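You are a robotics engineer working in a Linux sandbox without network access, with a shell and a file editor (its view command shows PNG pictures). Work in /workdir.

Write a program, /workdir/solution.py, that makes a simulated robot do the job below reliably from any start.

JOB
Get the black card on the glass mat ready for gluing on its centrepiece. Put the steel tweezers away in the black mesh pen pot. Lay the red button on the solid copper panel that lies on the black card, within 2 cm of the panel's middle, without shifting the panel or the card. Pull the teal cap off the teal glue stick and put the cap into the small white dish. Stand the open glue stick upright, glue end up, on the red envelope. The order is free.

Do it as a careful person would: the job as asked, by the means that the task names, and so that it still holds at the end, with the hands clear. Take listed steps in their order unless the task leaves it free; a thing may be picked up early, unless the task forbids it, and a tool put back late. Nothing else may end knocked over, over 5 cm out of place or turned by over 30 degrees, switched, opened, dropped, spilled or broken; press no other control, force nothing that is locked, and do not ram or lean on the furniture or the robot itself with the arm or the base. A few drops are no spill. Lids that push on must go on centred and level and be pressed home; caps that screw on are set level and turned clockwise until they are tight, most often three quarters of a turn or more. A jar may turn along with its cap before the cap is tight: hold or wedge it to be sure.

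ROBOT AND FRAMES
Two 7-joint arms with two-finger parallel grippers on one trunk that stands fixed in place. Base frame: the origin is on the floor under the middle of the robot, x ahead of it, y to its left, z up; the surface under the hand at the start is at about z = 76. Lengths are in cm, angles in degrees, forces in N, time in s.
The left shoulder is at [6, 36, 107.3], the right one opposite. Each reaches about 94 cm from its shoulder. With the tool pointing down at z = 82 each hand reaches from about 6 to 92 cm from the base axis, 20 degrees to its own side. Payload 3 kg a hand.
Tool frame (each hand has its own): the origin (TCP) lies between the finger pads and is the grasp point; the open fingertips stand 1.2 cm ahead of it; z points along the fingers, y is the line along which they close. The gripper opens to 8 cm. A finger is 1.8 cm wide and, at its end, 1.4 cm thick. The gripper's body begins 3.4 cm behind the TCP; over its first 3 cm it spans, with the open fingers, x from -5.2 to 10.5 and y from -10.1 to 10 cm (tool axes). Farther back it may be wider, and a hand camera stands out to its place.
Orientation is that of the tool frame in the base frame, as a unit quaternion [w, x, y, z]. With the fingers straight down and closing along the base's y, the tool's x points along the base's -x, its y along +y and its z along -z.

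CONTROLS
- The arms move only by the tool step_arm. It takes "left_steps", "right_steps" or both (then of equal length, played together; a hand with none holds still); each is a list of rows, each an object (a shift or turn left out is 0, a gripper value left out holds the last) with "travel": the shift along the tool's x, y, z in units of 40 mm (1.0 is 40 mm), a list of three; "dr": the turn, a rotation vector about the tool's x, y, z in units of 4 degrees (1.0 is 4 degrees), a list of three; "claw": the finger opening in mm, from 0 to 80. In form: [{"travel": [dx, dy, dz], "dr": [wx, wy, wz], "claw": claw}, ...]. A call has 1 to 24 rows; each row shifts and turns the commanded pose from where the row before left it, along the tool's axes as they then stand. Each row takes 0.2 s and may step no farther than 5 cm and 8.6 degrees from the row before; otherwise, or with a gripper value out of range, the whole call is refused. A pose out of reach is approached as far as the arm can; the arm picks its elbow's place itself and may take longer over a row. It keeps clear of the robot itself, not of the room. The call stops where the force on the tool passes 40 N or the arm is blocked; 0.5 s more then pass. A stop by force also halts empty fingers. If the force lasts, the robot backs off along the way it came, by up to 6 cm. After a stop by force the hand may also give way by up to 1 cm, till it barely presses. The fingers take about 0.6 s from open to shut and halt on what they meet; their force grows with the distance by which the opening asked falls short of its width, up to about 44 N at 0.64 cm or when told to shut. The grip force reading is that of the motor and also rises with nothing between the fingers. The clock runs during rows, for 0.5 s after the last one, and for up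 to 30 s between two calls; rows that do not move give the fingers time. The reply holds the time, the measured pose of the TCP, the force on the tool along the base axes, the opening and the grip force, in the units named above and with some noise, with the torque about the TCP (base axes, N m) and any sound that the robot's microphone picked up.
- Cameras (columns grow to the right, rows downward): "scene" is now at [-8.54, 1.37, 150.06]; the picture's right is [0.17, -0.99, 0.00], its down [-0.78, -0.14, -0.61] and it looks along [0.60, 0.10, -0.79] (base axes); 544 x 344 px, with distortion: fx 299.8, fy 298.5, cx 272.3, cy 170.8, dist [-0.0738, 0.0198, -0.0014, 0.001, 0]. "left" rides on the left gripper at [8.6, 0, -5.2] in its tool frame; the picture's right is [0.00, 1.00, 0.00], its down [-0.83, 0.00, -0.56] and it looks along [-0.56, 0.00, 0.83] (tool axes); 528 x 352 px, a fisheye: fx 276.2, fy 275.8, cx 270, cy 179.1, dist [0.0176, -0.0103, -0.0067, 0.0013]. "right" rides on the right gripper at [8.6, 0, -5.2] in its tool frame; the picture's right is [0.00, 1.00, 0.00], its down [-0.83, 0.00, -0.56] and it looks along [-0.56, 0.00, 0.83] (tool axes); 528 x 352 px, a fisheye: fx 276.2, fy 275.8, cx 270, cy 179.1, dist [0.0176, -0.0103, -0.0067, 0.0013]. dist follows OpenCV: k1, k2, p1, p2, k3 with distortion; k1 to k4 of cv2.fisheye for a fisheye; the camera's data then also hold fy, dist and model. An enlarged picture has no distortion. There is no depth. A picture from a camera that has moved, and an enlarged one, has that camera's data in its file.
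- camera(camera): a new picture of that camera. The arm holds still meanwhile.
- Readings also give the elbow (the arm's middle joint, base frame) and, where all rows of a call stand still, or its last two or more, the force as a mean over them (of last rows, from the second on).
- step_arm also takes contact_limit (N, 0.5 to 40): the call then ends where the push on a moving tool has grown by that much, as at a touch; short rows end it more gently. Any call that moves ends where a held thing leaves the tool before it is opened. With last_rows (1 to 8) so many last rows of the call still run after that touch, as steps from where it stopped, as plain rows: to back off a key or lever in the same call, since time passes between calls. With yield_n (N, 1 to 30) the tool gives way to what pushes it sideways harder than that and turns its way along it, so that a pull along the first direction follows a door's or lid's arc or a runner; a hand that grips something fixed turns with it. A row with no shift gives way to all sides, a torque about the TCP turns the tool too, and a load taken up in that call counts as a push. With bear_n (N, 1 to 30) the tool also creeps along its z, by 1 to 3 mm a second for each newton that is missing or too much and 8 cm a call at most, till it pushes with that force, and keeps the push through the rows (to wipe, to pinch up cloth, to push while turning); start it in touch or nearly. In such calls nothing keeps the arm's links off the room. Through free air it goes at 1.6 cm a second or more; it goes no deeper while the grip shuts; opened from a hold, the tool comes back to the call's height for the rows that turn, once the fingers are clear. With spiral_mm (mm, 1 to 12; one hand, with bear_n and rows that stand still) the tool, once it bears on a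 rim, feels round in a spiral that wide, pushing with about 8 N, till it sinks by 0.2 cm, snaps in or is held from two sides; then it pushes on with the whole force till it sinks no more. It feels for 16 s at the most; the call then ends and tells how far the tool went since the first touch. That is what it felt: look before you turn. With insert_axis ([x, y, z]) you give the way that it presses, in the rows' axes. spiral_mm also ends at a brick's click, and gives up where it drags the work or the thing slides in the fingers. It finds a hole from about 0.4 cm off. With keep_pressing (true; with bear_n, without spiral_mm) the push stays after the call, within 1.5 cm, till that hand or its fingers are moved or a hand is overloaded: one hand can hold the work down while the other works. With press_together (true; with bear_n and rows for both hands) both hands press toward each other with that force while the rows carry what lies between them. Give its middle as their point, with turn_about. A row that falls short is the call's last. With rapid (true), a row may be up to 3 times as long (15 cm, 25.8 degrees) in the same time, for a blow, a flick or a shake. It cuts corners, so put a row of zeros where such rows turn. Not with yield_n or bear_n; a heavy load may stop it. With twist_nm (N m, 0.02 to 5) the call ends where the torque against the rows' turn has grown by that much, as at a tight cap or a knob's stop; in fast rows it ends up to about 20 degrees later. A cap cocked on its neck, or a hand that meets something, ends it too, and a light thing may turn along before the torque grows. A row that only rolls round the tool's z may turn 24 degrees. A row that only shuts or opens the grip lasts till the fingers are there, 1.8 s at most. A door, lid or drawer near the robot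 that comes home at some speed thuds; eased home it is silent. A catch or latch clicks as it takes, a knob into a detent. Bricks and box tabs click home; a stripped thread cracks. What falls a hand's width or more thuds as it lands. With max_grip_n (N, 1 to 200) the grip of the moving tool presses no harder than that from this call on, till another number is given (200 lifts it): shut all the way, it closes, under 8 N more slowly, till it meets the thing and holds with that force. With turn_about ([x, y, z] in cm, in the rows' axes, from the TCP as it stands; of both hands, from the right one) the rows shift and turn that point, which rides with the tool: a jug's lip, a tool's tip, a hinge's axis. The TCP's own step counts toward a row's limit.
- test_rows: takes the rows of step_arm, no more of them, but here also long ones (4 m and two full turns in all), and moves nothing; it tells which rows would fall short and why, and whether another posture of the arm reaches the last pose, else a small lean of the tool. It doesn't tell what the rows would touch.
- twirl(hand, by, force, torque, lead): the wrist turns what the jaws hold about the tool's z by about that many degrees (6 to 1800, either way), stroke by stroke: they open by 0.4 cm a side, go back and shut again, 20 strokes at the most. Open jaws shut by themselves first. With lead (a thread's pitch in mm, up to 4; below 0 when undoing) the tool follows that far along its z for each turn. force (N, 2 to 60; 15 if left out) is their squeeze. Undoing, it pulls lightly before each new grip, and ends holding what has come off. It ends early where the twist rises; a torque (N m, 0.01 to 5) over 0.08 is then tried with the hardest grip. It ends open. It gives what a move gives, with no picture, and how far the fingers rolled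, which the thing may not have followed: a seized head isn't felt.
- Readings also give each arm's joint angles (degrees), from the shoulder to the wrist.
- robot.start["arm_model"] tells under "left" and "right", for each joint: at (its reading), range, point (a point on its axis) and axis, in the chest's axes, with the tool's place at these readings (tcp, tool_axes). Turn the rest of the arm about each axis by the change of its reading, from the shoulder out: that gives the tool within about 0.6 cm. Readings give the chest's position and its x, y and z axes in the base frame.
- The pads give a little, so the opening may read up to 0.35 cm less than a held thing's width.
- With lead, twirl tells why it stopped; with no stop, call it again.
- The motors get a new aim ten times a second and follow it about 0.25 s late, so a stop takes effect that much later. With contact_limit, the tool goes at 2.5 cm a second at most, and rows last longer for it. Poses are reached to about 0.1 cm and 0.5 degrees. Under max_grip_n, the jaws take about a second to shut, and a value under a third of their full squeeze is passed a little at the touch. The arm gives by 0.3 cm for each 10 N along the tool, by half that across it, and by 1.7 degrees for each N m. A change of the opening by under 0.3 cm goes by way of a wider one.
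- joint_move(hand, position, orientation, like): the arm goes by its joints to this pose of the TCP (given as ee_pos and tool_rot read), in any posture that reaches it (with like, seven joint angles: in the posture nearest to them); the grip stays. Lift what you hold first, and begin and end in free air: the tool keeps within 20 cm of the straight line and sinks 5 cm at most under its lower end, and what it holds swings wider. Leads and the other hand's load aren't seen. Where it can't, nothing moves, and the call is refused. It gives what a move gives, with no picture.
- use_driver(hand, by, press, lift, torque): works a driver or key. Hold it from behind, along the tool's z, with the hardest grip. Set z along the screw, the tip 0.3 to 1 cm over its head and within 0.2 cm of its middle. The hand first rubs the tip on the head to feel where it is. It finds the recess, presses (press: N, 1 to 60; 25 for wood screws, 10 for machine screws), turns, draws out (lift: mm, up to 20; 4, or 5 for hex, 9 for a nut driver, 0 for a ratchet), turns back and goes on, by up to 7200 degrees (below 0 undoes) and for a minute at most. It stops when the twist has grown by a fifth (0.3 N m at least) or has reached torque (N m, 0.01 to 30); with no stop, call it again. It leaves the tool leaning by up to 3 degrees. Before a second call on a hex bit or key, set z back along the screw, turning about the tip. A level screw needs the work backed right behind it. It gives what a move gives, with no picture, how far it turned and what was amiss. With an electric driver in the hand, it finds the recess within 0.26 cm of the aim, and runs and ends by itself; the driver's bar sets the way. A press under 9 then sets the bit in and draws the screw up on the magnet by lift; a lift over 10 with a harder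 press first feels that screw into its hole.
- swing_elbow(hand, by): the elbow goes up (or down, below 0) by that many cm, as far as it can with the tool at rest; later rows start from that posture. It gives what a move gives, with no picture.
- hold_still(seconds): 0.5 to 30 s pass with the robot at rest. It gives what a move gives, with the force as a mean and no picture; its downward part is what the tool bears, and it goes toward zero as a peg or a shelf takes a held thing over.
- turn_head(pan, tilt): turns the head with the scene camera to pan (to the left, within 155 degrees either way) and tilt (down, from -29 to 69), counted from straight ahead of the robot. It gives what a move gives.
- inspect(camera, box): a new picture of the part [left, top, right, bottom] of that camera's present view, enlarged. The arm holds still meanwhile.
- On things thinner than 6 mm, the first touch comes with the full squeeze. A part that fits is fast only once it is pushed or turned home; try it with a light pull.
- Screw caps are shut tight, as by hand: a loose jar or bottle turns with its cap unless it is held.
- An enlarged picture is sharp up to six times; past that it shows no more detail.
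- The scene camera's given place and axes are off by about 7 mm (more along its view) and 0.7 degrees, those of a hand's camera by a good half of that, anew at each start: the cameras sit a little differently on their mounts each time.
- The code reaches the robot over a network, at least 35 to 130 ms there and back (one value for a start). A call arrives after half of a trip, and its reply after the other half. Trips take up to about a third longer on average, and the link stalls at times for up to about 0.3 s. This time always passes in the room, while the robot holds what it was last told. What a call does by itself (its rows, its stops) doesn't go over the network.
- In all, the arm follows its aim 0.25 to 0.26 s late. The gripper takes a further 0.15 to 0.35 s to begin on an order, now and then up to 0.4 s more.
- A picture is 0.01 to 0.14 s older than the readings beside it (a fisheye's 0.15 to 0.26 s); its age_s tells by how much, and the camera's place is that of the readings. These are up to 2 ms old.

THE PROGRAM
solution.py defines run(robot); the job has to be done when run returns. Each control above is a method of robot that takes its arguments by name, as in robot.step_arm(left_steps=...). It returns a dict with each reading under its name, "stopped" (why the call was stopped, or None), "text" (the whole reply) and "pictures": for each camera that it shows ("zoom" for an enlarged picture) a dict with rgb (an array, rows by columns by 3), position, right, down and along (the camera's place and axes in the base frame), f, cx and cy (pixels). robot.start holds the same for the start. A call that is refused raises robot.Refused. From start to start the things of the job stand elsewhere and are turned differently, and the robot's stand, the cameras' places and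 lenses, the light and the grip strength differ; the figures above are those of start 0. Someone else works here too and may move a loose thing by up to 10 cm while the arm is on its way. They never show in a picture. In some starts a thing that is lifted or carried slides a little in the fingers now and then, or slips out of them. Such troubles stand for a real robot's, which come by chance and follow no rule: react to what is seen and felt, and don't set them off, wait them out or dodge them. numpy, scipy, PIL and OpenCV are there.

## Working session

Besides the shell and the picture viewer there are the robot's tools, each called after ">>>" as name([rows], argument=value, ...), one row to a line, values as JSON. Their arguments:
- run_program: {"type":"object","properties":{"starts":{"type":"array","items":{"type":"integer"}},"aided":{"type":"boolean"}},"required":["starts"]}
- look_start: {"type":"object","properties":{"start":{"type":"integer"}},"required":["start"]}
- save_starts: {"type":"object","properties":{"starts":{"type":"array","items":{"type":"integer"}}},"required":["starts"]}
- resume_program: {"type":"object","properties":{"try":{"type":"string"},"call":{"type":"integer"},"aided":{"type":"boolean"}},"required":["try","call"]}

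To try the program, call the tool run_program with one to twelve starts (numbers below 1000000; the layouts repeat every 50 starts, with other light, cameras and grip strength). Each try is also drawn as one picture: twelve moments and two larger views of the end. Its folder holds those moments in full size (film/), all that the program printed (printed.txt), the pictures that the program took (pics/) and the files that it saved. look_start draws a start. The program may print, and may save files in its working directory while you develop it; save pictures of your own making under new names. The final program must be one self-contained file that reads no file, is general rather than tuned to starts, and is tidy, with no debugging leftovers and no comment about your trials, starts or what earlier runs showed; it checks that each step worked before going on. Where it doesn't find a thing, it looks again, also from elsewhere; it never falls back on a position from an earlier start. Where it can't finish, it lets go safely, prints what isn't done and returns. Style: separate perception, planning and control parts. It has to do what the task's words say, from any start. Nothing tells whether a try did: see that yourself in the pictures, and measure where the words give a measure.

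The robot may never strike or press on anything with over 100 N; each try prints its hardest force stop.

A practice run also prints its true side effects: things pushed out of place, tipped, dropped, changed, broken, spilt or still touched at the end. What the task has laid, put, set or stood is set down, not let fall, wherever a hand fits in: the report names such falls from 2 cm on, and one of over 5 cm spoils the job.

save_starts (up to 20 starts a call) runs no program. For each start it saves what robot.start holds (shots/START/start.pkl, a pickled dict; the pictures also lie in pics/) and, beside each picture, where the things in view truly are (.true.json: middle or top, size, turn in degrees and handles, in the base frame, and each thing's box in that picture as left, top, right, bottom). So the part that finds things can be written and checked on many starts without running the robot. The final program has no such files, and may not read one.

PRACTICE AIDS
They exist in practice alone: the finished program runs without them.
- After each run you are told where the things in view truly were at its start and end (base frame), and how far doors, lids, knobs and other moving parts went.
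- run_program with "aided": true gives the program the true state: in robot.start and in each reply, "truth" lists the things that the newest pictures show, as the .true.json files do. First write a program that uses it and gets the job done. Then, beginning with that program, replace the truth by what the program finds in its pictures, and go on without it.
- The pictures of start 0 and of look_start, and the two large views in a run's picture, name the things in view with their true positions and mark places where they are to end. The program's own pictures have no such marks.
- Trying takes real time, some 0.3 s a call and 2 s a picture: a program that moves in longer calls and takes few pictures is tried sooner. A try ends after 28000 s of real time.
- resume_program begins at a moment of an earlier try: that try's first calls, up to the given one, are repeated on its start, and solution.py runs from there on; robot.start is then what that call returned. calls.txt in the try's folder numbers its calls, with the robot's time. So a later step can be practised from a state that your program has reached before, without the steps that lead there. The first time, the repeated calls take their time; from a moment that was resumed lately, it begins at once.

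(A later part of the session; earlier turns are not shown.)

```bash
cd /workdir && cat src/a_common.py src/b1_views.py
```

```text
"""Gets a card ready for gluing: button on the copper panel, tweezers in the pen pot,
glue stick opened and stood on the envelope, its cap in the dish.

The parts, in order: the things and their measures, perception (pictures to poses),
planning (poses to collision-free motions), control (motions to robot calls), and the job.
Lengths are in cm, angles in degrees, forces in N; a pose is a 4 x 4 matrix in the base frame.
"""
import itertools
from dataclasses import dataclass, field, replace

import cv2
import numpy as np
from scipy.optimize import least_squares
from scipy.spatial.transform import Rotation

# ======================================================================================
# The things and their measures
# ======================================================================================

DESK = 76.0
MAT = DESK + 0.5
WORK_AREA = (12.0, 104.0, -46.0, 54.0)  # x from, x to, y from, y to

BUTTON_RADIUS, BUTTON_HEIGHT = 1.08, 0.38
TWEEZERS_LENGTH, TWEEZERS_HEIGHT = 12.0, 0.55
STICK_RADIUS, STICK_SHOULDER, STICK_LENGTH, GLUE_RADIUS = 1.22, 6.4, 8.7, 0.92
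CAP_RADIUS, CAP_LENGTH = 1.25, 3.3
CAPPED_LENGTH = STICK_SHOULDER + CAP_LENGTH
POT_RADIUS, POT_FOOT_RADIUS, POT_HEIGHT, POT_FLOOR = 4.0, 3.65, 9.8, 0.35
PEN_RADIUS, PEN_LENGTH, PEN_CAP_LENGTH = 0.5, 14.3, 4.4
DISH_RADIUS, DISH_HEIGHT, DISH_FLOOR = 5.5, 2.4, 0.8
PANEL_SIZE, CARD_SIZE, ENVELOPE_SIZE = (11.7, 7.8), (14.3, 10.4), (16.2, 11.4)

X, Y, Z = np.eye(3)


@dataclass
class Thing:
    """Where a thing is.

    The origin is the middle of its underside, except for the tweezers and the cap (their
    middle). The tweezers' x points to the handle, the stick's z to its glue end.
    """
    name: str
    pose: np.ndarray
    capped: bool = False                      # of the stick
    pens: list = field(default_factory=list)  # of the pot: (foot, top) of each pen

    @property
    def at(self):
        return self.pose[:3, 3]

    @property
    def upright(self):
        return abs(self.pose[2, 2]) > 0.8

    def balls(self):
        """Its bulk as rows of x, y, z, radius in its own frame."""
        if self.name == 'button':
            return np.array([[0.8 * np.cos(a), 0.8 * np.sin(a), 0.2, 0.25] for a in np.arange(8) * np.pi / 4])
        if self.name == 'tweezers':
            return np.array([[x, 0, 0, np.interp(x, [-6, -2, 1, 6], [0.1, 0.6, 0.65, 0.4])] for x in np.linspace(-5.9, 5.6, 13)])
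        if self.name == 'cap':
            return np.array([[0, 0, z, CAP_RADIUS] for z in (-0.6, 0.6)])
        length = CAPPED_LENGTH if self.capped else STICK_LENGTH
        return np.array([[0, 0, z, CAP_RADIUS] for z in np.linspace(1.1, length - 1.1, 7)])


class Setback(Exception):
    """A step did not work; the job goes on from what is then seen and felt."""


class LostSight(Setback):
    """A thing is no longer where it was believed to be."""


def unit(v):
    return np.asarray(v, float) / np.linalg.norm(v, axis=-1, keepdims=True)


def heading(angle):
    a = np.radians(angle)
    return np.stack([np.cos(a), np.sin(a), np.zeros_like(a)], -1)


def shift(offset):
    pose = np.eye(4)
    pose[:3, 3] = offset
    return pose


def turn(axis, angle):
    pose = np.eye(4)
    pose[:3, :3] = Rotation.from_rotvec(axis * angle, degrees=True).as_matrix()
    return pose


def frame(origin, z, x):
    """The pose with this origin and z axis, and its x axis as near to x as can be."""
    z = unit(z)
    x = unit(x - z * np.dot(x, z))
    pose = shift(origin)
    pose[:3, :3] = np.stack([x, np.cross(z, x), z], 1)
    return pose


def backed(pose, distance):
    return pose @ shift(-distance * Z)


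def lifted(pose, height):
    return shift(height * Z) @ pose


def inverse(pose):
    return np.linalg.inv(pose)


def carry(poses, points):
    """Points (k, 3) of a frame, for one pose or a stack of them, in the base frame."""
    return points @ np.swapaxes(poses[..., :3, :3], -1, -2) + poses[..., None, :3, 3]


def apart(a, b):
    """Distance and angle between two poses."""
    angle = np.degrees(Rotation.from_matrix(a[:3, :3].T @ b[:3, :3]).magnitude())
    return np.linalg.norm(a[:3, 3] - b[:3, 3]), angle


def level_distance(a, b):
    return np.linalg.norm(np.asarray(a)[..., :2] - np.asarray(b)[..., :2], axis=-1)


def between(a, b, shares):
    """Poses along the straight way from pose a to pose b."""
    shares = np.asarray(shares, float)[:, None]
    swing = Rotation.from_matrix(a[:3, :3].T @ b[:3, :3]).as_rotvec()
    poses = np.tile(np.eye(4), (len(shares), 1, 1))
    poses[:, :3, :3] = a[:3, :3] @ Rotation.from_rotvec(swing * shares).as_matrix()
    poses[:, :3, 3] = a[:3, 3] + (b[:3, 3] - a[:3, 3]) * shares
    return poses


def distance_to_rod(points, a, b):
    along = np.clip((points - a) @ (b - a) / ((b - a) @ (b - a)), 0, 1)
    return np.linalg.norm(points - a - along[..., None] * (b - a), axis=-1)


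def box_points(low, high, spacing):
    """Points all over the faces of a box."""
    ticks = [np.linspace(a, b, max(2, int(np.ceil((b - a) / spacing)) + 1)) for a, b in zip(low, high)]
    points = np.array(list(itertools.product(*ticks)))
    return points[(np.isclose(points, low) | np.isclose(points, high)).any(1)]


# The hand in its tool frame, as boxes (low corner, high corner).
FINGERTIP = 1.2
HAND_BOXES = [
    ((-2.1, -10.3, -6.5), (2.1, 10.3, -3.5)),    # body, front
    ((-2.9, -10.3, -12.5), (2.9, 10.3, -6.5)),   # body, back
    ((-2.4, -8.8, -15.3), (2.4, 8.8, -12.5)),    # wrist grip
    ((-5.2, -1.8, -8.4), (-3.0, 1.8, -4.6)),     # block
    ((7.4, -1.3, -8.4), (10.5, 1.3, -5.3)),      # camera
    ((2.9, -0.6, -9.8), (7.4, 0.6, -7.8)),       # its bracket
]


def finger_boxes(gap):
    boxes = []
    for side in (-1, 1):
        for inner, outer, back, front in ((0.0, 1.4, -1.0, FINGERTIP), (0.8, 2.7, -3.5, -1.0)):
            y0, y1 = sorted((side * (gap / 2 + inner), side * (gap / 2 + outer)))
            boxes.append(((-0.9, y0, back), (0.9, y1, front)))
    return boxes


# ======================================================================================
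# Perception
# ======================================================================================

# ---- Pictures -------------------------------------------------------------------------

WOOD = np.array([0.42, 0.345, 0.235])  # the desk's colour, to which every picture is balanced


def ramp(values, zero, one):
    return np.clip((values - zero) / (one - zero), 0, 1)


def ball_points(balls):
    """Points around balls given as rows of x, y, z, radius; one group for each ball."""
    directions = unit([d for d in itertools.product((-1, 0, 1), repeat=3) if any(d)])
    return balls[:, None, :3] + balls[:, None, 3:] * directions


class View:
    """One picture of a hand's fisheye camera."""

    IMAGE_CIRCLE = 1.03  # in focal lengths

    def __init__(self, picture, mount):
        """mount: the camera's true pose in the frame of its given pose; it may be refined later."""
        self.rgb = cv2.GaussianBlur(picture['rgb'].astype(np.float32), (0, 0), 0.6)
        self.given = frame(picture['position'], picture['along'], np.asarray(picture['right']))
        self.mount = mount
        self.focal = np.array([picture['f'], picture['fy']])
        self.centre = np.array([picture['cx'], picture['cy']])
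        self.dist = np.asarray(picture['dist'])
        rows, columns = np.indices(self.rgb.shape[:2])
        self.open = (np.hypot(columns - self.centre[0], rows - self.centre[1]) < self.IMAGE_CIRCLE * self.focal[0]).astype(np.float32)
        self.maps = {}

    @property
    def pose(self):
        return self.given @ self.mount

    @property
    def eye(self):
        return self.pose[:3, 3]

    def _bend(self, angles):
        return angles * np.polyval(np.r_[self.dist[::-1], 1], angles ** 2)

    def project(self, points):
        pose = self.pose
        local = (points - pose[:3, 3]) @ pose[:3, :3]
        off_axis = np.hypot(local[..., 0], local[..., 1]) + 1e-9
        angles = np.minimum(np.arctan2(off_axis, local[..., 2]), 1.35)
        return self.centre + self.focal * local[..., :2] * (self._bend(angles) / off_axis)[..., None]

    def bearings(self, pixels):
        """Directions of pixels in the camera's own frame."""
        flat = (pixels - self.centre) / self.focal
        bent = np.linalg.norm(flat, axis=-1, keepdims=True) + 1e-9
        table = np.linspace(0, 1.35, 400)
        angles = np.interp(bent, self._bend(table), table)
        return np.concatenate([flat / bent * np.sin(angles), np.cos(angles)], -1)

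    def on_level(self, pixels, level):
        return hit_level(self.pose, self.bearings(pixels), level)

    def pixel_size(self, points):
        return np.linalg.norm(points - self.eye, axis=-1) / self.focal[0]

    @staticmethod
    def sample(image, pixels):
        grid = pixels.reshape(-1, pixels.shape[-2], 2).astype(np.float32)
        values = cv2.remap(image, grid, None, cv2.INTER_LINEAR, borderMode=cv2.BORDER_CONSTANT)
        return values.reshape(pixels.shape[:-1] + image.shape[2:])

    def silhouette(self, bodies):
        """The mask of convex bodies, each given by points on it."""
        mask = np.zeros(self.open.shape, np.uint8)
        for points in bodies:
            ahead = points[(points - self.eye) @ self.pose[:3, 2] > 0.5]
            if len(ahead) > 2:
                cv2.fillConvexPoly(mask, cv2.convexHull(self.project(ahead).round().astype(np.int32)), 1)
        return mask

    def hide(self, bodies):
        self.open[cv2.dilate(self.silhouette(bodies), np.ones((5, 5))) > 0] = 0


def hit_level(pose, bearings, level):
    """Where rays of a camera meet a level plane; rays that do not point down end far away."""
    rays = bearings @ pose[:3, :3].T
    return pose[:3, 3] + rays * ((level - pose[2, 3]) / np.minimum(rays[..., 2], -0.01))[..., None]


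def in_work_area(points):
    x0, x1, y0, y1 = WORK_AREA
    return (points[..., 0] > x0) & (points[..., 0] < x1) & (points[..., 1] > y0) & (points[..., 1] < y1)


def desk_grid(spacing, level):
    x0, x1, y0, y1 = WORK_AREA
    return np.stack(np.broadcast_arrays(np.arange(x0, x1, spacing), np.arange(y0, y1, spacing)[:, None], level), -1)


# ---- Calibration ----------------------------------------------------------------------

def matches(a, b, grid, reach):
    """Marks on the desk that two views both show, from their maps: the two places of each on the map."""
    half, spacing = 9, grid[0, 1, 0] - grid[0, 0, 0]
    both = cv2.erode(a['valid'] & b['valid'], np.ones((2 * half + 1,) * 2), borderValue=0)
    both[:half + reach], both[-half - reach:], both[:, :half + reach], both[:, -half - reach:] = 0, 0, 0, 0
    pairs = []
    for part in (a['wood'], 1 - a['wood']):
        corners = cv2.goodFeaturesToTrack(a['detail'], 90, 0.002, 12, mask=both & part, blockSize=9)
        for column, row in ([] if corners is None else corners[:, 0].astype(int)):
            patch = a['detail'][row - half:row + half + 1, column - half:column + half + 1]
            window = b['detail'][row - half - reach:row + half + reach + 1, column - half - reach:column + half + reach + 1]
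            likeness = cv2.matchTemplate(window, patch, cv2.TM_CCOEFF_NORMED)
            _, best, _, (u, v) = cv2.minMaxLoc(likeness)
            rivals = cv2.circle(likeness.copy(), (u, v), 3, -1, -1)
            if best > 0.6 and rivals.max() < best - 0.08 and 0 < u < 2 * reach and 0 < v < 2 * reach:
                peak = [(low - high) / (2 * (low + high - 2 * best))
                        for low, high in (likeness[v, [u - 1, u + 1]], likeness[[v - 1, v + 1], u])]
                offset = spacing * np.array([u - reach + peak[0], v - reach + peak[1], 0])
                pairs.append((grid[row, column], grid[row, column] + offset, DESK if a['wood'][row, column] else MAT))
    return pairs


def desk_map(view, grid):
    """The view as seen from straight above, reduced to its fine detail."""
    pixels = view.project(grid)
    rgb = view.sample(view.rgb, pixels)
    grey = np.log(rgb.mean(2) + 15)
    smooth = cv2.blur(rgb, (9, 9))
    distance = np.linalg.norm(grid - view.eye, axis=-1)
    return {'detail': cv2.GaussianBlur(grey, (0, 0), 0.9) - cv2.GaussianBlur(grey, (0, 0), 4),
            'valid': ((view.sample(view.open, pixels) > 0.99) & (distance < 1.8 * (view.eye[2] - DESK))).astype(np.uint8),
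            'wood': (smooth[..., 0] > 1.25 * smooth[..., 2]).astype(np.uint8)}


def as_pose(numbers):
    """Three shifts and three turns (degrees) as a pose; stacks give stacks."""
    numbers = np.asarray(numbers)
    poses = np.broadcast_to(np.eye(4), numbers.shape[:-1] + (4, 4)).copy()
    poses[..., :3, :3] = Rotation.from_rotvec(numbers[..., 3:], degrees=True).as_matrix()
    poses[..., :3, 3] = numbers[..., :3]
    return poses


def calibrate(views, mounts):
    """Refines the cameras' mounts, in place, so that the views agree on the marks of desk and mat."""
    grid = desk_grid(0.14, (DESK + MAT) / 2)
    owner = {view: [mount is view.mount for mount in mounts].index(True) for view in views}
    numbers = np.zeros(6 * len(mounts))
    for reach in (14, 5):
        maps = {view: desk_map(view, grid) for view in views}
        sightings = []
        for a, b in itertools.combinations(views, 2):
            pairs = matches(maps[a], maps[b], grid, reach)
            if len(pairs) > 3:
                in_a, in_b, levels = (np.array(column) for column in zip(*pairs))
                sightings.append((a, a.bearings(a.project(in_a)), b, b.bearings(b.project(in_b)), levels))

        def misfits(numbers):
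            poses = as_pose(numbers.reshape(-1, 6))
            gaps = [hit_level(a.given @ poses[owner[a]], in_a, levels) - hit_level(b.given @ poses[owner[b]], in_b, levels)
                    for a, in_a, b, in_b, levels in sightings]
            return np.concatenate([gap[:, :2].ravel() for gap in gaps] + [0.1 * numbers])

        for scale in (0.4, 0.08):
            numbers = least_squares(misfits, numbers, loss='cauchy', f_scale=scale).x
        for mount, pose in zip(mounts, as_pose(numbers.reshape(-1, 6))):
            mount[:] = pose
    return numbers, misfits(numbers), sightings
```

```bash
cd /workdir && cat src/e_job.py
```

```text
# ======================================================================================
# The job
# ======================================================================================

GOALS = {'button': 'the button on the middle of the copper panel',
         'tweezers': 'the tweezers in the pen pot',
         'stick': 'the open glue stick upright on the envelope',
         'cap': 'the cap in the dish'}
PLACES = {'button': 'panel', 'tweezers': 'pot', 'stick': 'envelope', 'cap': 'dish'}
MOST_PICKS = 5  # tries to pick one thing up
PATIENCE = 4    # setbacks in a row before a load is put aside


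def say(text):
    print(text)


def has_moved(before, now):
    turned = 0.0
    if before.name == 'tweezers' or not before.upright or not now.upright:
        turned = apart(before.pose, now.pose)[1]
    pens = max((np.abs(np.subtract(a, b)).max() for a, b in zip(before.pens, now.pens)), default=0.0)
    return level_distance(before.at, now.at) > 1.0 or turned > 8.0 or pens > 1.5 or len(before.pens) != len(now.pens)


def is_done(name, things):
    thing, place = things.get(name), things.get(PLACES[name])
    if thing is None or place is None:
        return False
    if name == 'stick':
        offset = np.abs(carry(inverse(place.pose), thing.at[None])[0, :2])
        return thing.upright and not thing.capped and (offset < np.array(ENVELOPE_SIZE) / 2 - STICK_RADIUS).all()
    return level_distance(thing.at, place.at) < {'button': 1.5, 'tweezers': POT_RADIUS, 'cap': DISH_RADIUS - CAP_RADIUS}[name]


class Job:
    def __init__(self, robot):
        self.robot = robot
        readings = dict(robot.start)
        self.left, self.right = self.arms = [Arm(robot, side, readings) for side in ('left', 'right')]
        self.eyes = Eyes(robot, self.arms)
        self.things = {}
        self.setbacks = 0  # in a row
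        self.chance = np.random.default_rng(0)

    # ---- Getting an arm somewhere ----------------------------------------------------

    def other(self, arm):
        return self.left if arm is self.right else self.right

    def room(self, arm, gap=None, skip=None, into=None, mate=None, close_by=False):
        """mate: a posture of the other arm, if not its present one; close_by: the hands work together."""
        things = [thing for name, thing in self.things.items() if name != skip]
        other = self.other(arm)
        balls = other.model.all_balls(other.posture if mate is None else mate)
        return Room(things, arm.model, gap or arm.gap, arm.load, balls, not close_by, into)

    def room_alone(self, arm, **options):
        return self.room(arm, mate=self.other(arm).model.parked, **options)

    def swing(self, arm, posture):
        route = plan_swing(self.room(arm), arm.posture, posture)
        if route is None and self.park(self.other(arm), make_way=False):
            route = plan_swing(self.room(arm), arm.posture, posture)
        if route is None:
            raise Setback(f'no clear way for the {arm.side} arm')
        for via in route:
            arm.swing(via)

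    def park(self, arm, make_way=True):
        """To its own side, where it is in no way and hides nothing. Returns whether it moved."""
        goal = arm.model.parked
        if np.abs(goal - arm.posture).max() < 8:
            return False
        if make_way:
            self.swing(arm, goal)
            return True
        route = plan_swing(self.room(arm), arm.posture, goal) or []
        for via in route:
            arm.swing(via)
        return bool(route)

    def can_follow(self, room, posture, poses, tolerance=0.0):
        postures, followed = room.model.follow(posture[None], path_through(poses, piece_counts(poses))[None])
        return followed[0] and room.slack(postures[0]).min() >= -tolerance

    def go_to(self, arm, poses, postures, room):
        """To the first of the poses, in a posture from which the rest can be followed."""
        mate = self.other(arm)
        if mate.load is None or self.room(arm).arm_slack(postures).min() < min(1.0, room.arm_slack(postures).min()):
            self.park(mate)
        if arm.load is not None or np.abs(postures[0] - arm.posture).max() < 25:
            glide = plan_glide(self.room(arm), arm.posture, poses[0])
            if (glide and arm.model.strain(glide[1]) < arm.model.strain(postures[0]) + 1.0
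                    and self.can_follow(room, glide[1], poses)):
                arm.move(*glide[0])
                return
        self.swing(arm, postures[0])
        if apart(arm.aim, poses[0])[0] > 0.3:
            arm.move(poses[0])

    def vary(self):
        """A cost by chance, so that what has failed is tried in another way."""
        return self.chance.uniform(0, 0.4 * self.setbacks)

    def choose(self, arms, reaches, **room_options):
        """The best arm and reach, with the room that was assumed. arms gives each arm's extra cost."""
        options = []
        for arm, extra in arms.items():
            room = self.room_alone(arm, **room_options)
            rated = rate(reaches, room)[:40]
            if rated:
                in_the_way = self.room(arm).arm_slack(np.array([reach.postures[0] for reach in rated])) < 0
                for reach, crossed in zip(rated, in_the_way):
                    travel = np.abs(reach.postures[0] - arm.posture).max() / 300 + 0.5 * crossed
                    options.append((reach.cost + travel + extra + self.vary(), arm, reach, room))
        if not options:
            raise Setback('no way to reach it clear of other things')
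        return min(options, key=lambda option: option[0])[1:]

    def retreat(self, arm, start):
        arm.move(start, plan_retreat(self.room(arm), arm.posture, start), step=1.5)

    def back_off(self, arm, opening):
        """Lets go and takes the hand away without touching what it held."""
        arm.open(opening)
        self.retreat(arm, backed(arm.aim, 5.0))

    # ---- Looking ---------------------------------------------------------------------

    def tour(self, arms, wider):
        """Pictures of the desk from the lookouts."""
        views = []
        for arm in arms:
            self.park(self.other(arm))
            if arm.load is None:
                arm.open(8.0)
            for posture, strain in zip(*arm.model.solve(np.array(lookouts(arm.model.sign, wider)))):
                if np.isfinite(strain) and self.room(arm).slack(posture[None])[0] > 0:
                    self.swing(arm, posture)
                    views.append(self.eyes.take(arm))
        return views

    def survey(self):
        """Finds everything anew; for what is missing it looks from elsewhere too."""
        arms = [arm for arm in self.arms if arm.load is None] or self.arms
        held = {arm.load.name for arm in self.arms if arm.load}
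        views = []
        for wider in (False, True):
            views += self.tour(arms, wider)
            self.eyes.calibrate(views)
            found = self.eyes.survey(views, self.things, held)
            missing = (set(GOALS) | set(PLACES.values())) - set(found) - held
            if 'stick' not in found or found['stick'].capped:
                missing.discard('cap')
            self.things.update(found)
            if not missing:
                break
        for name in missing:
            say(f'the {name} is nowhere to be seen')
            self.things.pop(name, None)

    def look_again(self, arm, name):
        """Updates the named thing and what stands near it; returns whether it was seen."""
        seen = self.eyes.close_look(arm, name, self.things)
        self.things.update(seen)
        return name in seen

    def home_in(self, name, arms, make_reaches, prepare=None, **room_options):
        """Goes along a reach up to its last but one pose, looking at the named thing on the way.

        The reach follows small corrections; where the thing has been moved, it is planned anew.
        Returns the arm and the last pose.
        """
        for _ in range(5):
            if name not in self.things:
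                raise LostSight(f'the {name} has not been found')
            arm, reach, room = self.choose(arms, make_reaches(self.things[name]), **room_options)
            poses, planned, load = reach.poses, self.things[name], arm.load
            if prepare:
                prepare(arm)
            self.go_to(arm, poses, reach.postures, room)
            for stage in range(len(poses) - 1):
                if not self.look_again(arm, name) and stage == 0:
                    raise LostSight(f'the {name} is not in sight')
                now = self.things[name]
                change = now.pose @ inverse(planned.pose) if name == 'tweezers' or not now.upright else shift(now.at - planned.at)
                slide = load.pose @ inverse(arm.load.pose) if load else np.eye(4)
                ahead = [arm.aim] + [change @ pose @ slide for pose in poses[stage + 1:]]
                if has_moved(planned, now) or not self.can_follow(self.room(arm, **room_options), arm.posture, ahead, 0.3):
                    say(f'things have changed on the way to the {name}; planning anew')
                    if stage:
                        arm.move(came_from)
                    break
                if len(ahead) == 2:
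                    return arm, ahead[-1]
                came_from = arm.aim
                if arm.creep(ahead[1], limit=5.0):
                    arm.move(came_from)
                    raise Setback(f'touched something on the way to the {name}')
        raise Setback(f'could not get lined up with the {name}')

    # ---- Picking up and setting down -------------------------------------------------

    def trouble_ahead(self, arm, thing):
        """The cost of putting the stick or the tweezers in their place, if this arm picks them up."""
        name, place = thing.name, self.things[PLACES[thing.name]]
        if name not in ('stick', 'tweezers'):
            return 0.0
        last = self.other(arm) if name == 'tweezers' or thing.capped and thing.upright else arm
        room = self.room_alone(last, gap=WIDTH[name][1], skip=name, into=place.name)
        rated = rate(ways_to_place(Thing(name, inverse(last_grip(name))), place), room)
        return rated[0].cost if rated else 10.0

    def pick(self, name):
        arms = {arm: self.trouble_ahead(arm, self.things[name]) for arm in self.arms}
        arm, grip = self.home_in(name, arms, grips_on, lambda arm: arm.open(OPENING[name]), gap=OPENING[name], skip=name)
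        thing = self.things[name]
        if name in ('button', 'tweezers'):
            in_place = not arm.creep(lifted(grip, 0.8)) and arm.feel_down(1.6) and arm.pose[2, 3] < grip[2, 3] + 0.7
            thing = replace(thing, pose=lifted(thing.pose, arm.pose[2, 3] - grip[2, 3]))
        else:
            in_place = not arm.creep(grip)
        if not (in_place and arm.grip(thing, *WIDTH[name])):
            self.back_off(arm, OPENING[name])
            raise Setback(f'missed the {name}')
        del self.things[name]
        self.retreat(arm, lifted(arm.aim, 0.6))
        say(f'holding the {name}')

    def set_down(self, arm, pose, above=1.9, below=1.5):
        """Lowers the load until it rests, near the expected pose, and lets go."""
        name = arm.load.name
        touched = arm.creep(lifted(pose, 0.9), limit=2.5, step=0.25) or arm.feel_down(0.9 + below)
        if not touched or arm.pose[2, 3] - pose[2, 3] > above:
            arm.move(lifted(arm.aim, 14.0 if name == 'tweezers' else 3.0), step=1.5)
            raise Setback(f'the {name} did not come to rest at the right height')
        if name == 'button':
            arm.move(lifted(arm.aim, 0.2))  # so that the opening fingers do not drag the panel
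        self.things[name] = arm.held()
        self.back_off(arm, arm.width + (1.0 if name == 'tweezers' else 1.8))
        if not self.look_again(arm, name):
            raise LostSight(f'the {name} is not where it was set down')
        say(f'set the {name} down')

    def put_in_place(self, arm):
        name = PLACES[arm.load.name]
        _, pose = self.home_in(name, {arm: 0.0}, lambda place: ways_to_place(arm.load, place), into=name)
        self.set_down(arm, pose)

    def put_aside(self, arm):
        """Sets the load down on a bare part of the desk."""
        _, reach, room = self.choose({arm: 0.0}, set_downs(arm.load, free_spots(self.things)))
        self.go_to(arm, reach.poses, reach.postures, room)
        arm.creep(reach.poses[1])
        self.set_down(arm, reach.poses[2])

    # ---- Work for two hands ----------------------------------------------------------

    def meet(self, holder):
        """Brings the other hand to grip what the holder has. Returns that hand."""
        taker, name = self.other(holder), holder.load.name
        pairs = meetings(holder.load, taker.model.sign, self.things)
        holder_room = self.room_alone(holder)
        firsts = {reach.tag: reach for reach in rate([pair[0] for pair in pairs], holder_room)}
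        seconds = rate([pair[1] for pair in pairs if pair[1].tag in firsts], self.room_alone(taker, gap=OPENING[name]))
        for second in sorted(seconds, key=lambda reach: reach.cost + firsts[reach.tag].cost + self.vary()):
            first = firsts[second.tag]
            if self.room(taker, mate=first.postures[-1], close_by=True).arm_slack(second.postures).min() >= 0:
                break
        else:
            raise Setback('no room for the hands to meet')
        self.go_to(holder, first.poses[::-1], first.postures[::-1], holder_room)
        taker.open(OPENING[name])
        far = backed(second.poses[0], 6)
        route = plan_swing(self.room(taker), taker.posture, taker.model.converge(second.postures[:1], far[None], 6)[0][0])
        if route is None:
            raise Setback(f'no clear way for the {taker.side} arm')
        for via in route:
            taker.swing(via)
        in_thing = inverse(first.poses[-1] @ holder.load.pose) @ second.poses[-1]
        taker.move(second.poses[0])
        holder.load = self.eyes.look_at_load(holder, taker)
        grip = holder.pose @ holder.load.pose @ in_thing
        if taker.creep(backed(grip, 4.0)) or taker.creep(grip) or not taker.grip(holder.held(), *WIDTH[name]):
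            taker.open(OPENING[name])
            taker.move(backed(taker.aim, 12.0), step=1.5)
            raise Setback(f'the {taker.side} hand did not get hold of the {name}')
        return taker

    def hand_over_tweezers(self, holder):
        self.meet(holder)
        holder.open(3.0)
        holder.move(backed(holder.aim, 9.0), step=1.5)

    def pull_cap(self, holder):
        taker = self.meet(holder)
        stick = taker.held()
        axis = stick.pose[:3, 2]
        holder.load = Thing('cap', inverse(holder.pose) @ stick.pose @ shift((STICK_SHOULDER + CAP_LENGTH / 2) * Z))
        taker.load.capped = False
        holder.move(shift(1.0 * axis) @ holder.aim, step=0.2)
        holder.move(shift((PULL - 1.0) * axis) @ holder.aim, step=0.6)
        holder.move(backed(holder.aim, 6.0), step=1.5)

    # ---- The whole -------------------------------------------------------------------

    def carry_on(self, arm):
        """The next step for what this hand holds."""
        load = arm.load
        if self.setbacks >= PATIENCE:
            self.put_aside(arm)
        elif load.name == 'tweezers' and load.pose[2, 0] > -0.8:
            self.hand_over_tweezers(arm)
        elif load.capped and inverse(load.pose)[2, 3] > STICK_SHOULDER:
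            self.pull_cap(arm)
        else:
            self.put_in_place(arm)

    def run(self):
        for arm in self.arms:
            arm.move(shift(Z * min(0.0, TRAVEL_HEIGHT - arm.aim[2, 3])) @ arm.aim)
        picks = dict.fromkeys(GOALS, 0)
        stale, checked = True, False
        while self.setbacks < 2 * PATIENCE:
            holding = [arm for arm in self.arms if arm.load]
            todo = [name for name in GOALS if name in self.things and PLACES[name] in self.things
                    and not is_done(name, self.things) and picks[name] < MOST_PICKS]
            try:
                if stale:
                    stale, checked = False, True
                    self.survey()
                    continue
                elif holding:
                    checked = False
                    self.carry_on(max(holding, key=lambda arm: arm.load.name == 'stick'))
                elif todo:
                    self.setbacks = picks[todo[0]]
                    picks[todo[0]] += 1
                    checked = False
                    self.pick(todo[0])
                elif not checked:
                    stale = True
                else:
                    break
                self.setbacks = 0
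            except Setback as setback:
                say(f'setback: {setback}')
                self.setbacks += 1
                stale = isinstance(setback, LostSight)
        for arm in self.arms:
            self.park(arm)
        for name, goal in GOALS.items():
            say(f'{"done" if is_done(name, self.things) else "NOT done"}: {goal}')


def run(robot):
    Job(robot).run()
```

```bash
cd /workdir && cat src/c2_grips.py src/d_control.py
```

```text
# ---- Where to put the hand: candidate reaches for each step of the job ----------------

CAP_GRIP_PITCH, CAP_GRIP_HEIGHT = 45.0, 8.5
BODY_GRIP_PITCH, BODY_GRIP_HEIGHT = 20.0, 4.5
HANDLE_GRIP = 5.0  # from the tweezers' middle
PULL = 3.4
HOVER = {'button': 12.0, 'tweezers': 12.0, 'stick': 8.0, 'cap': 11.0}
OPENING = {'button': 4.2, 'tweezers': 3.4, 'stick': 5.0, 'cap': 4.6}
WIDTH = {'button': (1.6, 2.4), 'tweezers': (0.45, 1.5), 'stick': (2.0, 2.8), 'cap': (2.0, 3.6)}


def lookouts(sign, wider):
    """Tool poses from which the hand on that side sees the desk; the wider ones look from elsewhere."""
    middle = 7 + 15 * sign
    places = [(58, middle, 0), (37, middle, 0), (46, middle, 180)]
    if wider:
        places = [(41, middle + 6 * sign, -90 * sign), (64, middle + 6 * sign, -90 * sign), (72, middle, 0),
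                  (64, middle + 6 * sign, 90 * sign), (41, middle + 6 * sign, 90 * sign)]
    return [shift((x, y, TRAVEL_HEIGHT - 2 * wider)) @ turn(Z, yaw) @ POINTING_DOWN for x, y, yaw in places]


def side_grip(pitch, height):
    """A grip on the stick in its own frame, from -x, with the camera toward the glue end."""
    return frame(height * Z, np.cos(np.radians(pitch)) * X - np.sin(np.radians(pitch)) * Z, Z)


def flat_grip(spot, yaw, lean, roll=0.0):
    """Fingertips on a surface at spot. With lean > 0 the hand leans over toward its camera."""
    pose = turn(Z, yaw) @ POINTING_DOWN @ turn(Y, -lean) @ turn(X, roll)
    toe = np.array([np.clip(lean / 45, -0.55, 0.55), 0, FINGERTIP])
    lowest_corner = np.array([0.9 * np.sign(lean), 0, FINGERTIP])
    pose[:3, 3] = spot - pose[:3, :3] @ toe
    pose[2, 3] = spot[2] - pose[2, :3] @ lowest_corner
    return pose


def from_above(grip, cost):
    return Reach([backed(grip, 14.0), backed(grip, 3.5), grip], cost)


def grips_on(thing):
    """Ways to pick a thing up, as reaches through a far look, a near look and the grip."""
    yaws = range(0, 360, 15)
    if thing.name == 'button':
        return [from_above(flat_grip(thing.at, yaw, lean), abs(lean) / 10) for yaw in yaws
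                for lean in (0, 10, 18, 25, 30, -15, -30, -42)]
    if thing.name == 'tweezers':
        along = np.degrees(np.arctan2(thing.pose[1, 0], thing.pose[0, 0]))
        return [from_above(flat_grip(thing.at + thing.pose[:3, 0] * offset - Z * TWEEZERS_HEIGHT / 2, along + about, lean, roll),
                           abs(lean) / 20 + abs(offset) / 3 + abs(roll) / 3 + about / 90)
                for about in (0, 180) for lean in (0, 8, 14, 20, 26, 31, -10, -20, -30)
                for offset in (0, -1.2) for roll in (0, -5, 5)]
    if thing.name == 'cap' and thing.upright:
        return [from_above(shift(thing.at + 0.7 * Z) @ turn(Z, yaw) @ POINTING_DOWN @ turn(Y, lean), lean / 30)
                for yaw in yaws for lean in (0, 25)]
    if thing.name == 'cap':
        axis = thing.pose[:3, 2]
        return [from_above(frame(thing.at + 0.25 * Z, -Z, axis * way) @ turn(Y, lean), abs(lean) / 30)
                for way in (1, -1) for lean in (0, 25, -15)]
    if not thing.upright:
        over = frame(thing.at + 0.4 * Z, thing.pose[:3, 2], -Z)
        return [from_above(over @ turn(Z, roll) @ side_grip(pitch, BODY_GRIP_HEIGHT), abs(roll) / 10 + abs(pitch - BODY_GRIP_PITCH) / 5)
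                for roll in (0, -12, 12) for pitch in (BODY_GRIP_PITCH, BODY_GRIP_PITCH + 4, BODY_GRIP_PITCH - 4)]
    grip = side_grip(CAP_GRIP_PITCH, CAP_GRIP_HEIGHT) if thing.capped else side_grip(BODY_GRIP_PITCH + 4, BODY_GRIP_HEIGHT)
    grips = [shift(thing.at) @ turn(Z, yaw) @ grip for yaw in yaws]
    return [Reach([lifted(backed(pose, 7), 4), backed(pose, 4.2), pose]) for pose in grips]


def rest_height(load, rest):
    """How far over a surface the thing's origin lies when it rests in that turn."""
    if load.name == 'cap':
        return CAP_LENGTH / 2 if abs(rest[2, 2]) > 0.8 else CAP_RADIUS
    return TWEEZERS_HEIGHT / 2 if load.name == 'tweezers' else 0.0


def resting_turn(load):
    """How a held thing is to rest, up to a turn about the vertical."""
    if load.name != 'cap':
        return np.eye(4)
    approach = inverse(load.pose)[:3, 2]
    if abs(approach[2]) > 0.5:
        return turn(X, 0 if approach[2] < 0 else 180)
    return inverse(frame((0, 0, 0), approach * [-1, -1, 0], Z))


def set_downs(load, spots):
    """Ways to set the held thing on one of the spots, given as (point on the surface, cost)."""
    rest = resting_turn(load)
    reaches = []
    for (spot, cost), yaw in itertools.product(spots, range(0, 360, 15)):
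        tool = shift(spot + Z * rest_height(load, rest)) @ turn(Z, yaw) @ rest @ inverse(load.pose)
        look = lifted(tool, HOVER[load.name])
        if load.name == 'stick':
            look = shift(-7 * unit(tool[:3, 2] * [1, 1, 0])) @ look
        reaches.append(Reach([look, lifted(tool, 2.0), tool], cost))
    return reaches


def spots_on(place):
    """Where to set a thing down on the panel, the dish or the envelope, as (point, cost)."""
    if place.name != 'envelope':
        return [(place.at + Z * DISH_FLOOR * (place.name == 'dish'), 0.0)]
    return [(carry(place.pose, np.array([[u, v, 0]]))[0], np.hypot(u, v) / 4)
            for u, v in itertools.product((0, -2.5, 2.5, -4.5, 4.5), (0, -2.2, 2.2))]


def free_spots(things):
    """Bare places on the near part of the desk, as (point, cost)."""
    spots = np.array([[x, y, DESK] for x in (28, 33, 38) for y in range(-24, 40, 4)])
    free = np.full(len(spots), 12.0)
    for thing in things.values():
        radius = {'panel': 14, 'envelope': 8, 'dish': 8, 'pot': 8}.get(thing.name, 4)
        free = np.minimum(free, level_distance(spots, thing.at) - radius)
    return [(spots[i], (12 - free[i]) / 6 + abs(spots[i, 1] - 5) / 30) for i in np.argsort(-free)[:12]]


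def ways_into_pot(load, pot):
    """Ways to lower the tweezers point first onto the pot's floor, well clear of pens and wall."""
    spots = np.array([pot.at + radius * heading(angle) for radius in (0.6, 1.3, 1.9, 2.4) for angle in range(0, 360, 15)])
    lines = spots[:, None] + Z * np.arange(0.5, 13.5, 0.5)[:, None]
    free = POT_FOOT_RADIUS - 0.1 - level_distance(spots, pot.at)
    for foot, top in pot.pens:
        free = np.minimum(free, distance_to_rod(lines, foot, top).min(1) - PEN_RADIUS)
    chosen = []
    for i in np.argsort(-free):
        if len(chosen) < 4 and all(level_distance(spots[i], spots[j]) > 1.5 for j in chosen):
            chosen.append(i)
    reaches = []
    for i, yaw in itertools.product(chosen, range(0, 360, 15)):
        hanging = frame(spots[i] + Z * (POT_FLOOR + TWEEZERS_LENGTH / 2), heading(yaw), Z)
        tool = hanging @ inverse(load.pose)
        reaches.append(Reach([lifted(tool, 14.0), lifted(tool, 1.6), tool], 5 * (free.max() - free[i])))
    return reaches


def ways_to_place(load, place):
    return ways_into_pot(load, place) if place.name == 'pot' else set_downs(load, spots_on(place))


def hands_clearance(a, b):
    """Distance between two hands' bodies at these poses."""
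    points = carry(inverse(a) @ b, HAND_POINTS)
    return min(np.linalg.norm(np.maximum(0, np.maximum(low - points, points - high)), axis=1).min() for low, high in HAND_BOXES)


def last_grip(name):
    """The grip, in the thing's frame, in which the stick or the tweezers go to their place."""
    return side_grip(BODY_GRIP_PITCH, BODY_GRIP_HEIGHT) if name == 'stick' else frame(HANDLE_GRIP * X, -X, Z)


def second_grips(load):
    """For the other hand: (grip in the held thing's frame, cost), clear of the hand that holds it."""
    holder = inverse(load.pose)
    if load.name == 'stick':
        facing = np.degrees(np.arctan2(holder[1, 2], holder[0, 2])) + 180
        return [(turn(Z, facing) @ last_grip('stick'), 0.0)]
    grips = [(last_grip('tweezers') @ turn(Z, roll) @ turn(Y, pitch), abs(pitch) / 10 + roll / 600)
             for roll in (0, 180) for pitch in (0, -15, 15)]
    clear = [(grip, cost) for grip, cost in grips if min(hands_clearance(holder, backed(grip, back)) for back in (0, 2, 4, 6)) > 1.0]
    return sorted(clear, key=lambda option: option[1])[:2]


def meetings(load, toward, things):
    """Ways for two hands to meet on a held thing: (holder's reach, other hand's reach).

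    toward is the side (+1 left, -1 right) from which the other hand comes. The holder's
    reach is the way by which it will leave, backward.
    """
    holder = inverse(load.pose)
    goal = things['envelope' if load.name == 'stick' else 'pot'].at
    grips, pairs = second_grips(load), []
    for x, y, rise, yaw in itertools.product((36, 44, 52), (-10, 0, 10, 20), (3, 9, 15), (0, -25, 25, -50, 50)):
        spot = np.array([x, y, MAT + rise])
        if level_distance(spot, things['panel'].at) < 13:
            continue
        cost = rise / 12 + abs(yaw) / 100 + level_distance(spot, goal) / 60
        if load.name == 'stick':
            facing = np.degrees(np.arctan2(holder[1, 2], holder[0, 2]))
            places = [shift(spot) @ turn(Z, 90 * toward + yaw - facing)]
        else:
            places = [shift(spot + 6 * Z) @ turn(Z, 90 * toward + yaw) @ turn(Y, -slope) for slope in (30, 50)]
        for place, (grip, grip_cost) in itertools.product(places, grips):
            first, second = place @ holder, place @ grip
            leave = lifted(first, PULL) if load.name == 'stick' else backed(first, 3.0)
            pairs.append((Reach([backed(leave, 6), leave, first], cost, len(pairs)),
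                          Reach([backed(second, 7), backed(second, 3.5), second], cost + grip_cost, len(pairs))))
    return pairs


# ======================================================================================
# Control
# ======================================================================================

def read_pose(readings, side):
    w, x, y, z = readings[side + '_tool_rot']
    pose = shift(readings[side + '_ee_pos'])
    pose[:3, :3] = Rotation.from_quat([x, y, z, w]).as_matrix()
    return pose


class Arm:
    """One arm with its gripper. Both arms share one dict of the latest readings."""

    MAX_ROWS, ROW_LENGTH, ROW_ANGLE = 24, 4.0, 4.0

    def __init__(self, robot, side, readings):
        self.robot, self.side, self.readings = robot, side, readings
        self.model = ArmModel(robot.start['arm_model'][side], np.array(readings['chest position']))
        self.aim = self.pose  # the commanded pose, from which rows count
        self.load = None      # the held thing, with its pose in the tool frame
        self.width = 0.0      # the opening when it was gripped

    @property
    def pose(self):
        return read_pose(self.readings, self.side)

    @property
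    def posture(self):
        return np.array(self.readings[self.side + '_joint angles'], float)

    @property
    def gap(self):
        return self.readings[self.side + '_finger_gap']

    def _note(self, reply):
        self.readings.update(reply)
        if reply['stopped'] or apart(self.pose, self.aim)[0] > 0.8:
            self.aim = self.pose
        self.check_load()
        return reply['stopped']

    def _step(self, rows, **options):
        return self._note(self.robot.step_arm(**{self.side + '_steps': rows}, **options))

    def check_load(self):
        if self.load is not None and self.gap < 0.4 * self.width:
            name, self.load = self.load.name, None
            raise LostSight(f'the {name} slipped out of the {self.side} hand')

    def _run(self, goals, step, **options):
        """Goes straight through the goals; returns why it stopped early, or None."""
        poses = [self.aim] + list(goals)
        path = path_through(poses, piece_counts(poses, step, min(7.0, 3.0 * step)))
        for first in range(0, len(path) - 1, self.MAX_ROWS):
            part = path[first:first + self.MAX_ROWS + 1]
            moves = inverse(part[:-1]) @ part[1:]
            turns = Rotation.from_matrix(moves[:, :3, :3]).as_rotvec(degrees=True)
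            rows = [{'travel': (move[:3, 3] / self.ROW_LENGTH).tolist(), 'dr': (swing / self.ROW_ANGLE).tolist()}
                    for move, swing in zip(moves, turns)]
            self.aim = part[-1]
            stopped = self._step(rows, **options)
            if stopped:
                return stopped
        return None

    def move(self, *goals, step=2.5):
        """Through free air."""
        stopped = self._run(goals, step)
        distance, angle = apart(self.pose, goals[-1])
        if stopped or distance > 1.0 or angle > 5.0:
            raise Setback(f'the {self.side} hand did not get there ({stopped})')

    def creep(self, goal, limit=4.0, step=0.5):
        """Slowly; returns whether a touch ended the move."""
        return bool(self._run([goal], step, contact_limit=limit))

    def feel_down(self, depth):
        """Sinks by up to depth; returns whether it met something."""
        return self.creep(shift(-depth * Z) @ self.aim, limit=2.0, step=0.1)

    def swing(self, posture):
        """By the joints, in pieces short enough to keep to the planned way."""
        start = self.posture
        pieces = int(np.ceil((np.abs(posture - start) / [60, 45, 60, 45, 75, 60, 170]).max()))
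        for target in np.linspace(start, posture, max(pieces, 1) + 1)[1:]:
            pose = self.model.poses(target[None])[0]
            x, y, z, w = Rotation.from_matrix(pose[:3, :3]).as_quat().tolist()
            try:
                reply = self.robot.joint_move(hand=self.side, position=pose[:3, 3].tolist(),
                                              orientation=[w, x, y, z], like=target.tolist())
            except self.robot.Refused:
                raise Setback(f'the {self.side} arm found no way') from None
            self.aim = pose
            if self._note(reply):
                raise Setback(f'the {self.side} arm was stopped ({reply["stopped"]})')

    def settle(self):
        self._step([{}])

    def open(self, gap):
        self.load = None
        if abs(self.gap - gap) > 0.25:
            self._step([{'claw': 10.0 * gap}])

    def grip(self, thing, least, most):
        """Shuts on a thing whose width should lie in this range; returns whether it does."""
        self._step([{'claw': 0.0}])
        if not least < self.gap < most:
            return False
        self.width = self.gap
        self.load = replace(thing, pose=inverse(self.pose) @ thing.pose)
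        self.load.pose[1, 3] -= carry(self.load.pose, thing.balls()[:, :3])[:, 1].mean()  # the fingers centre it
        return True

    def held(self):
        """The held thing, in the base frame."""
        return replace(self.load, pose=self.pose @ self.load.pose)
```

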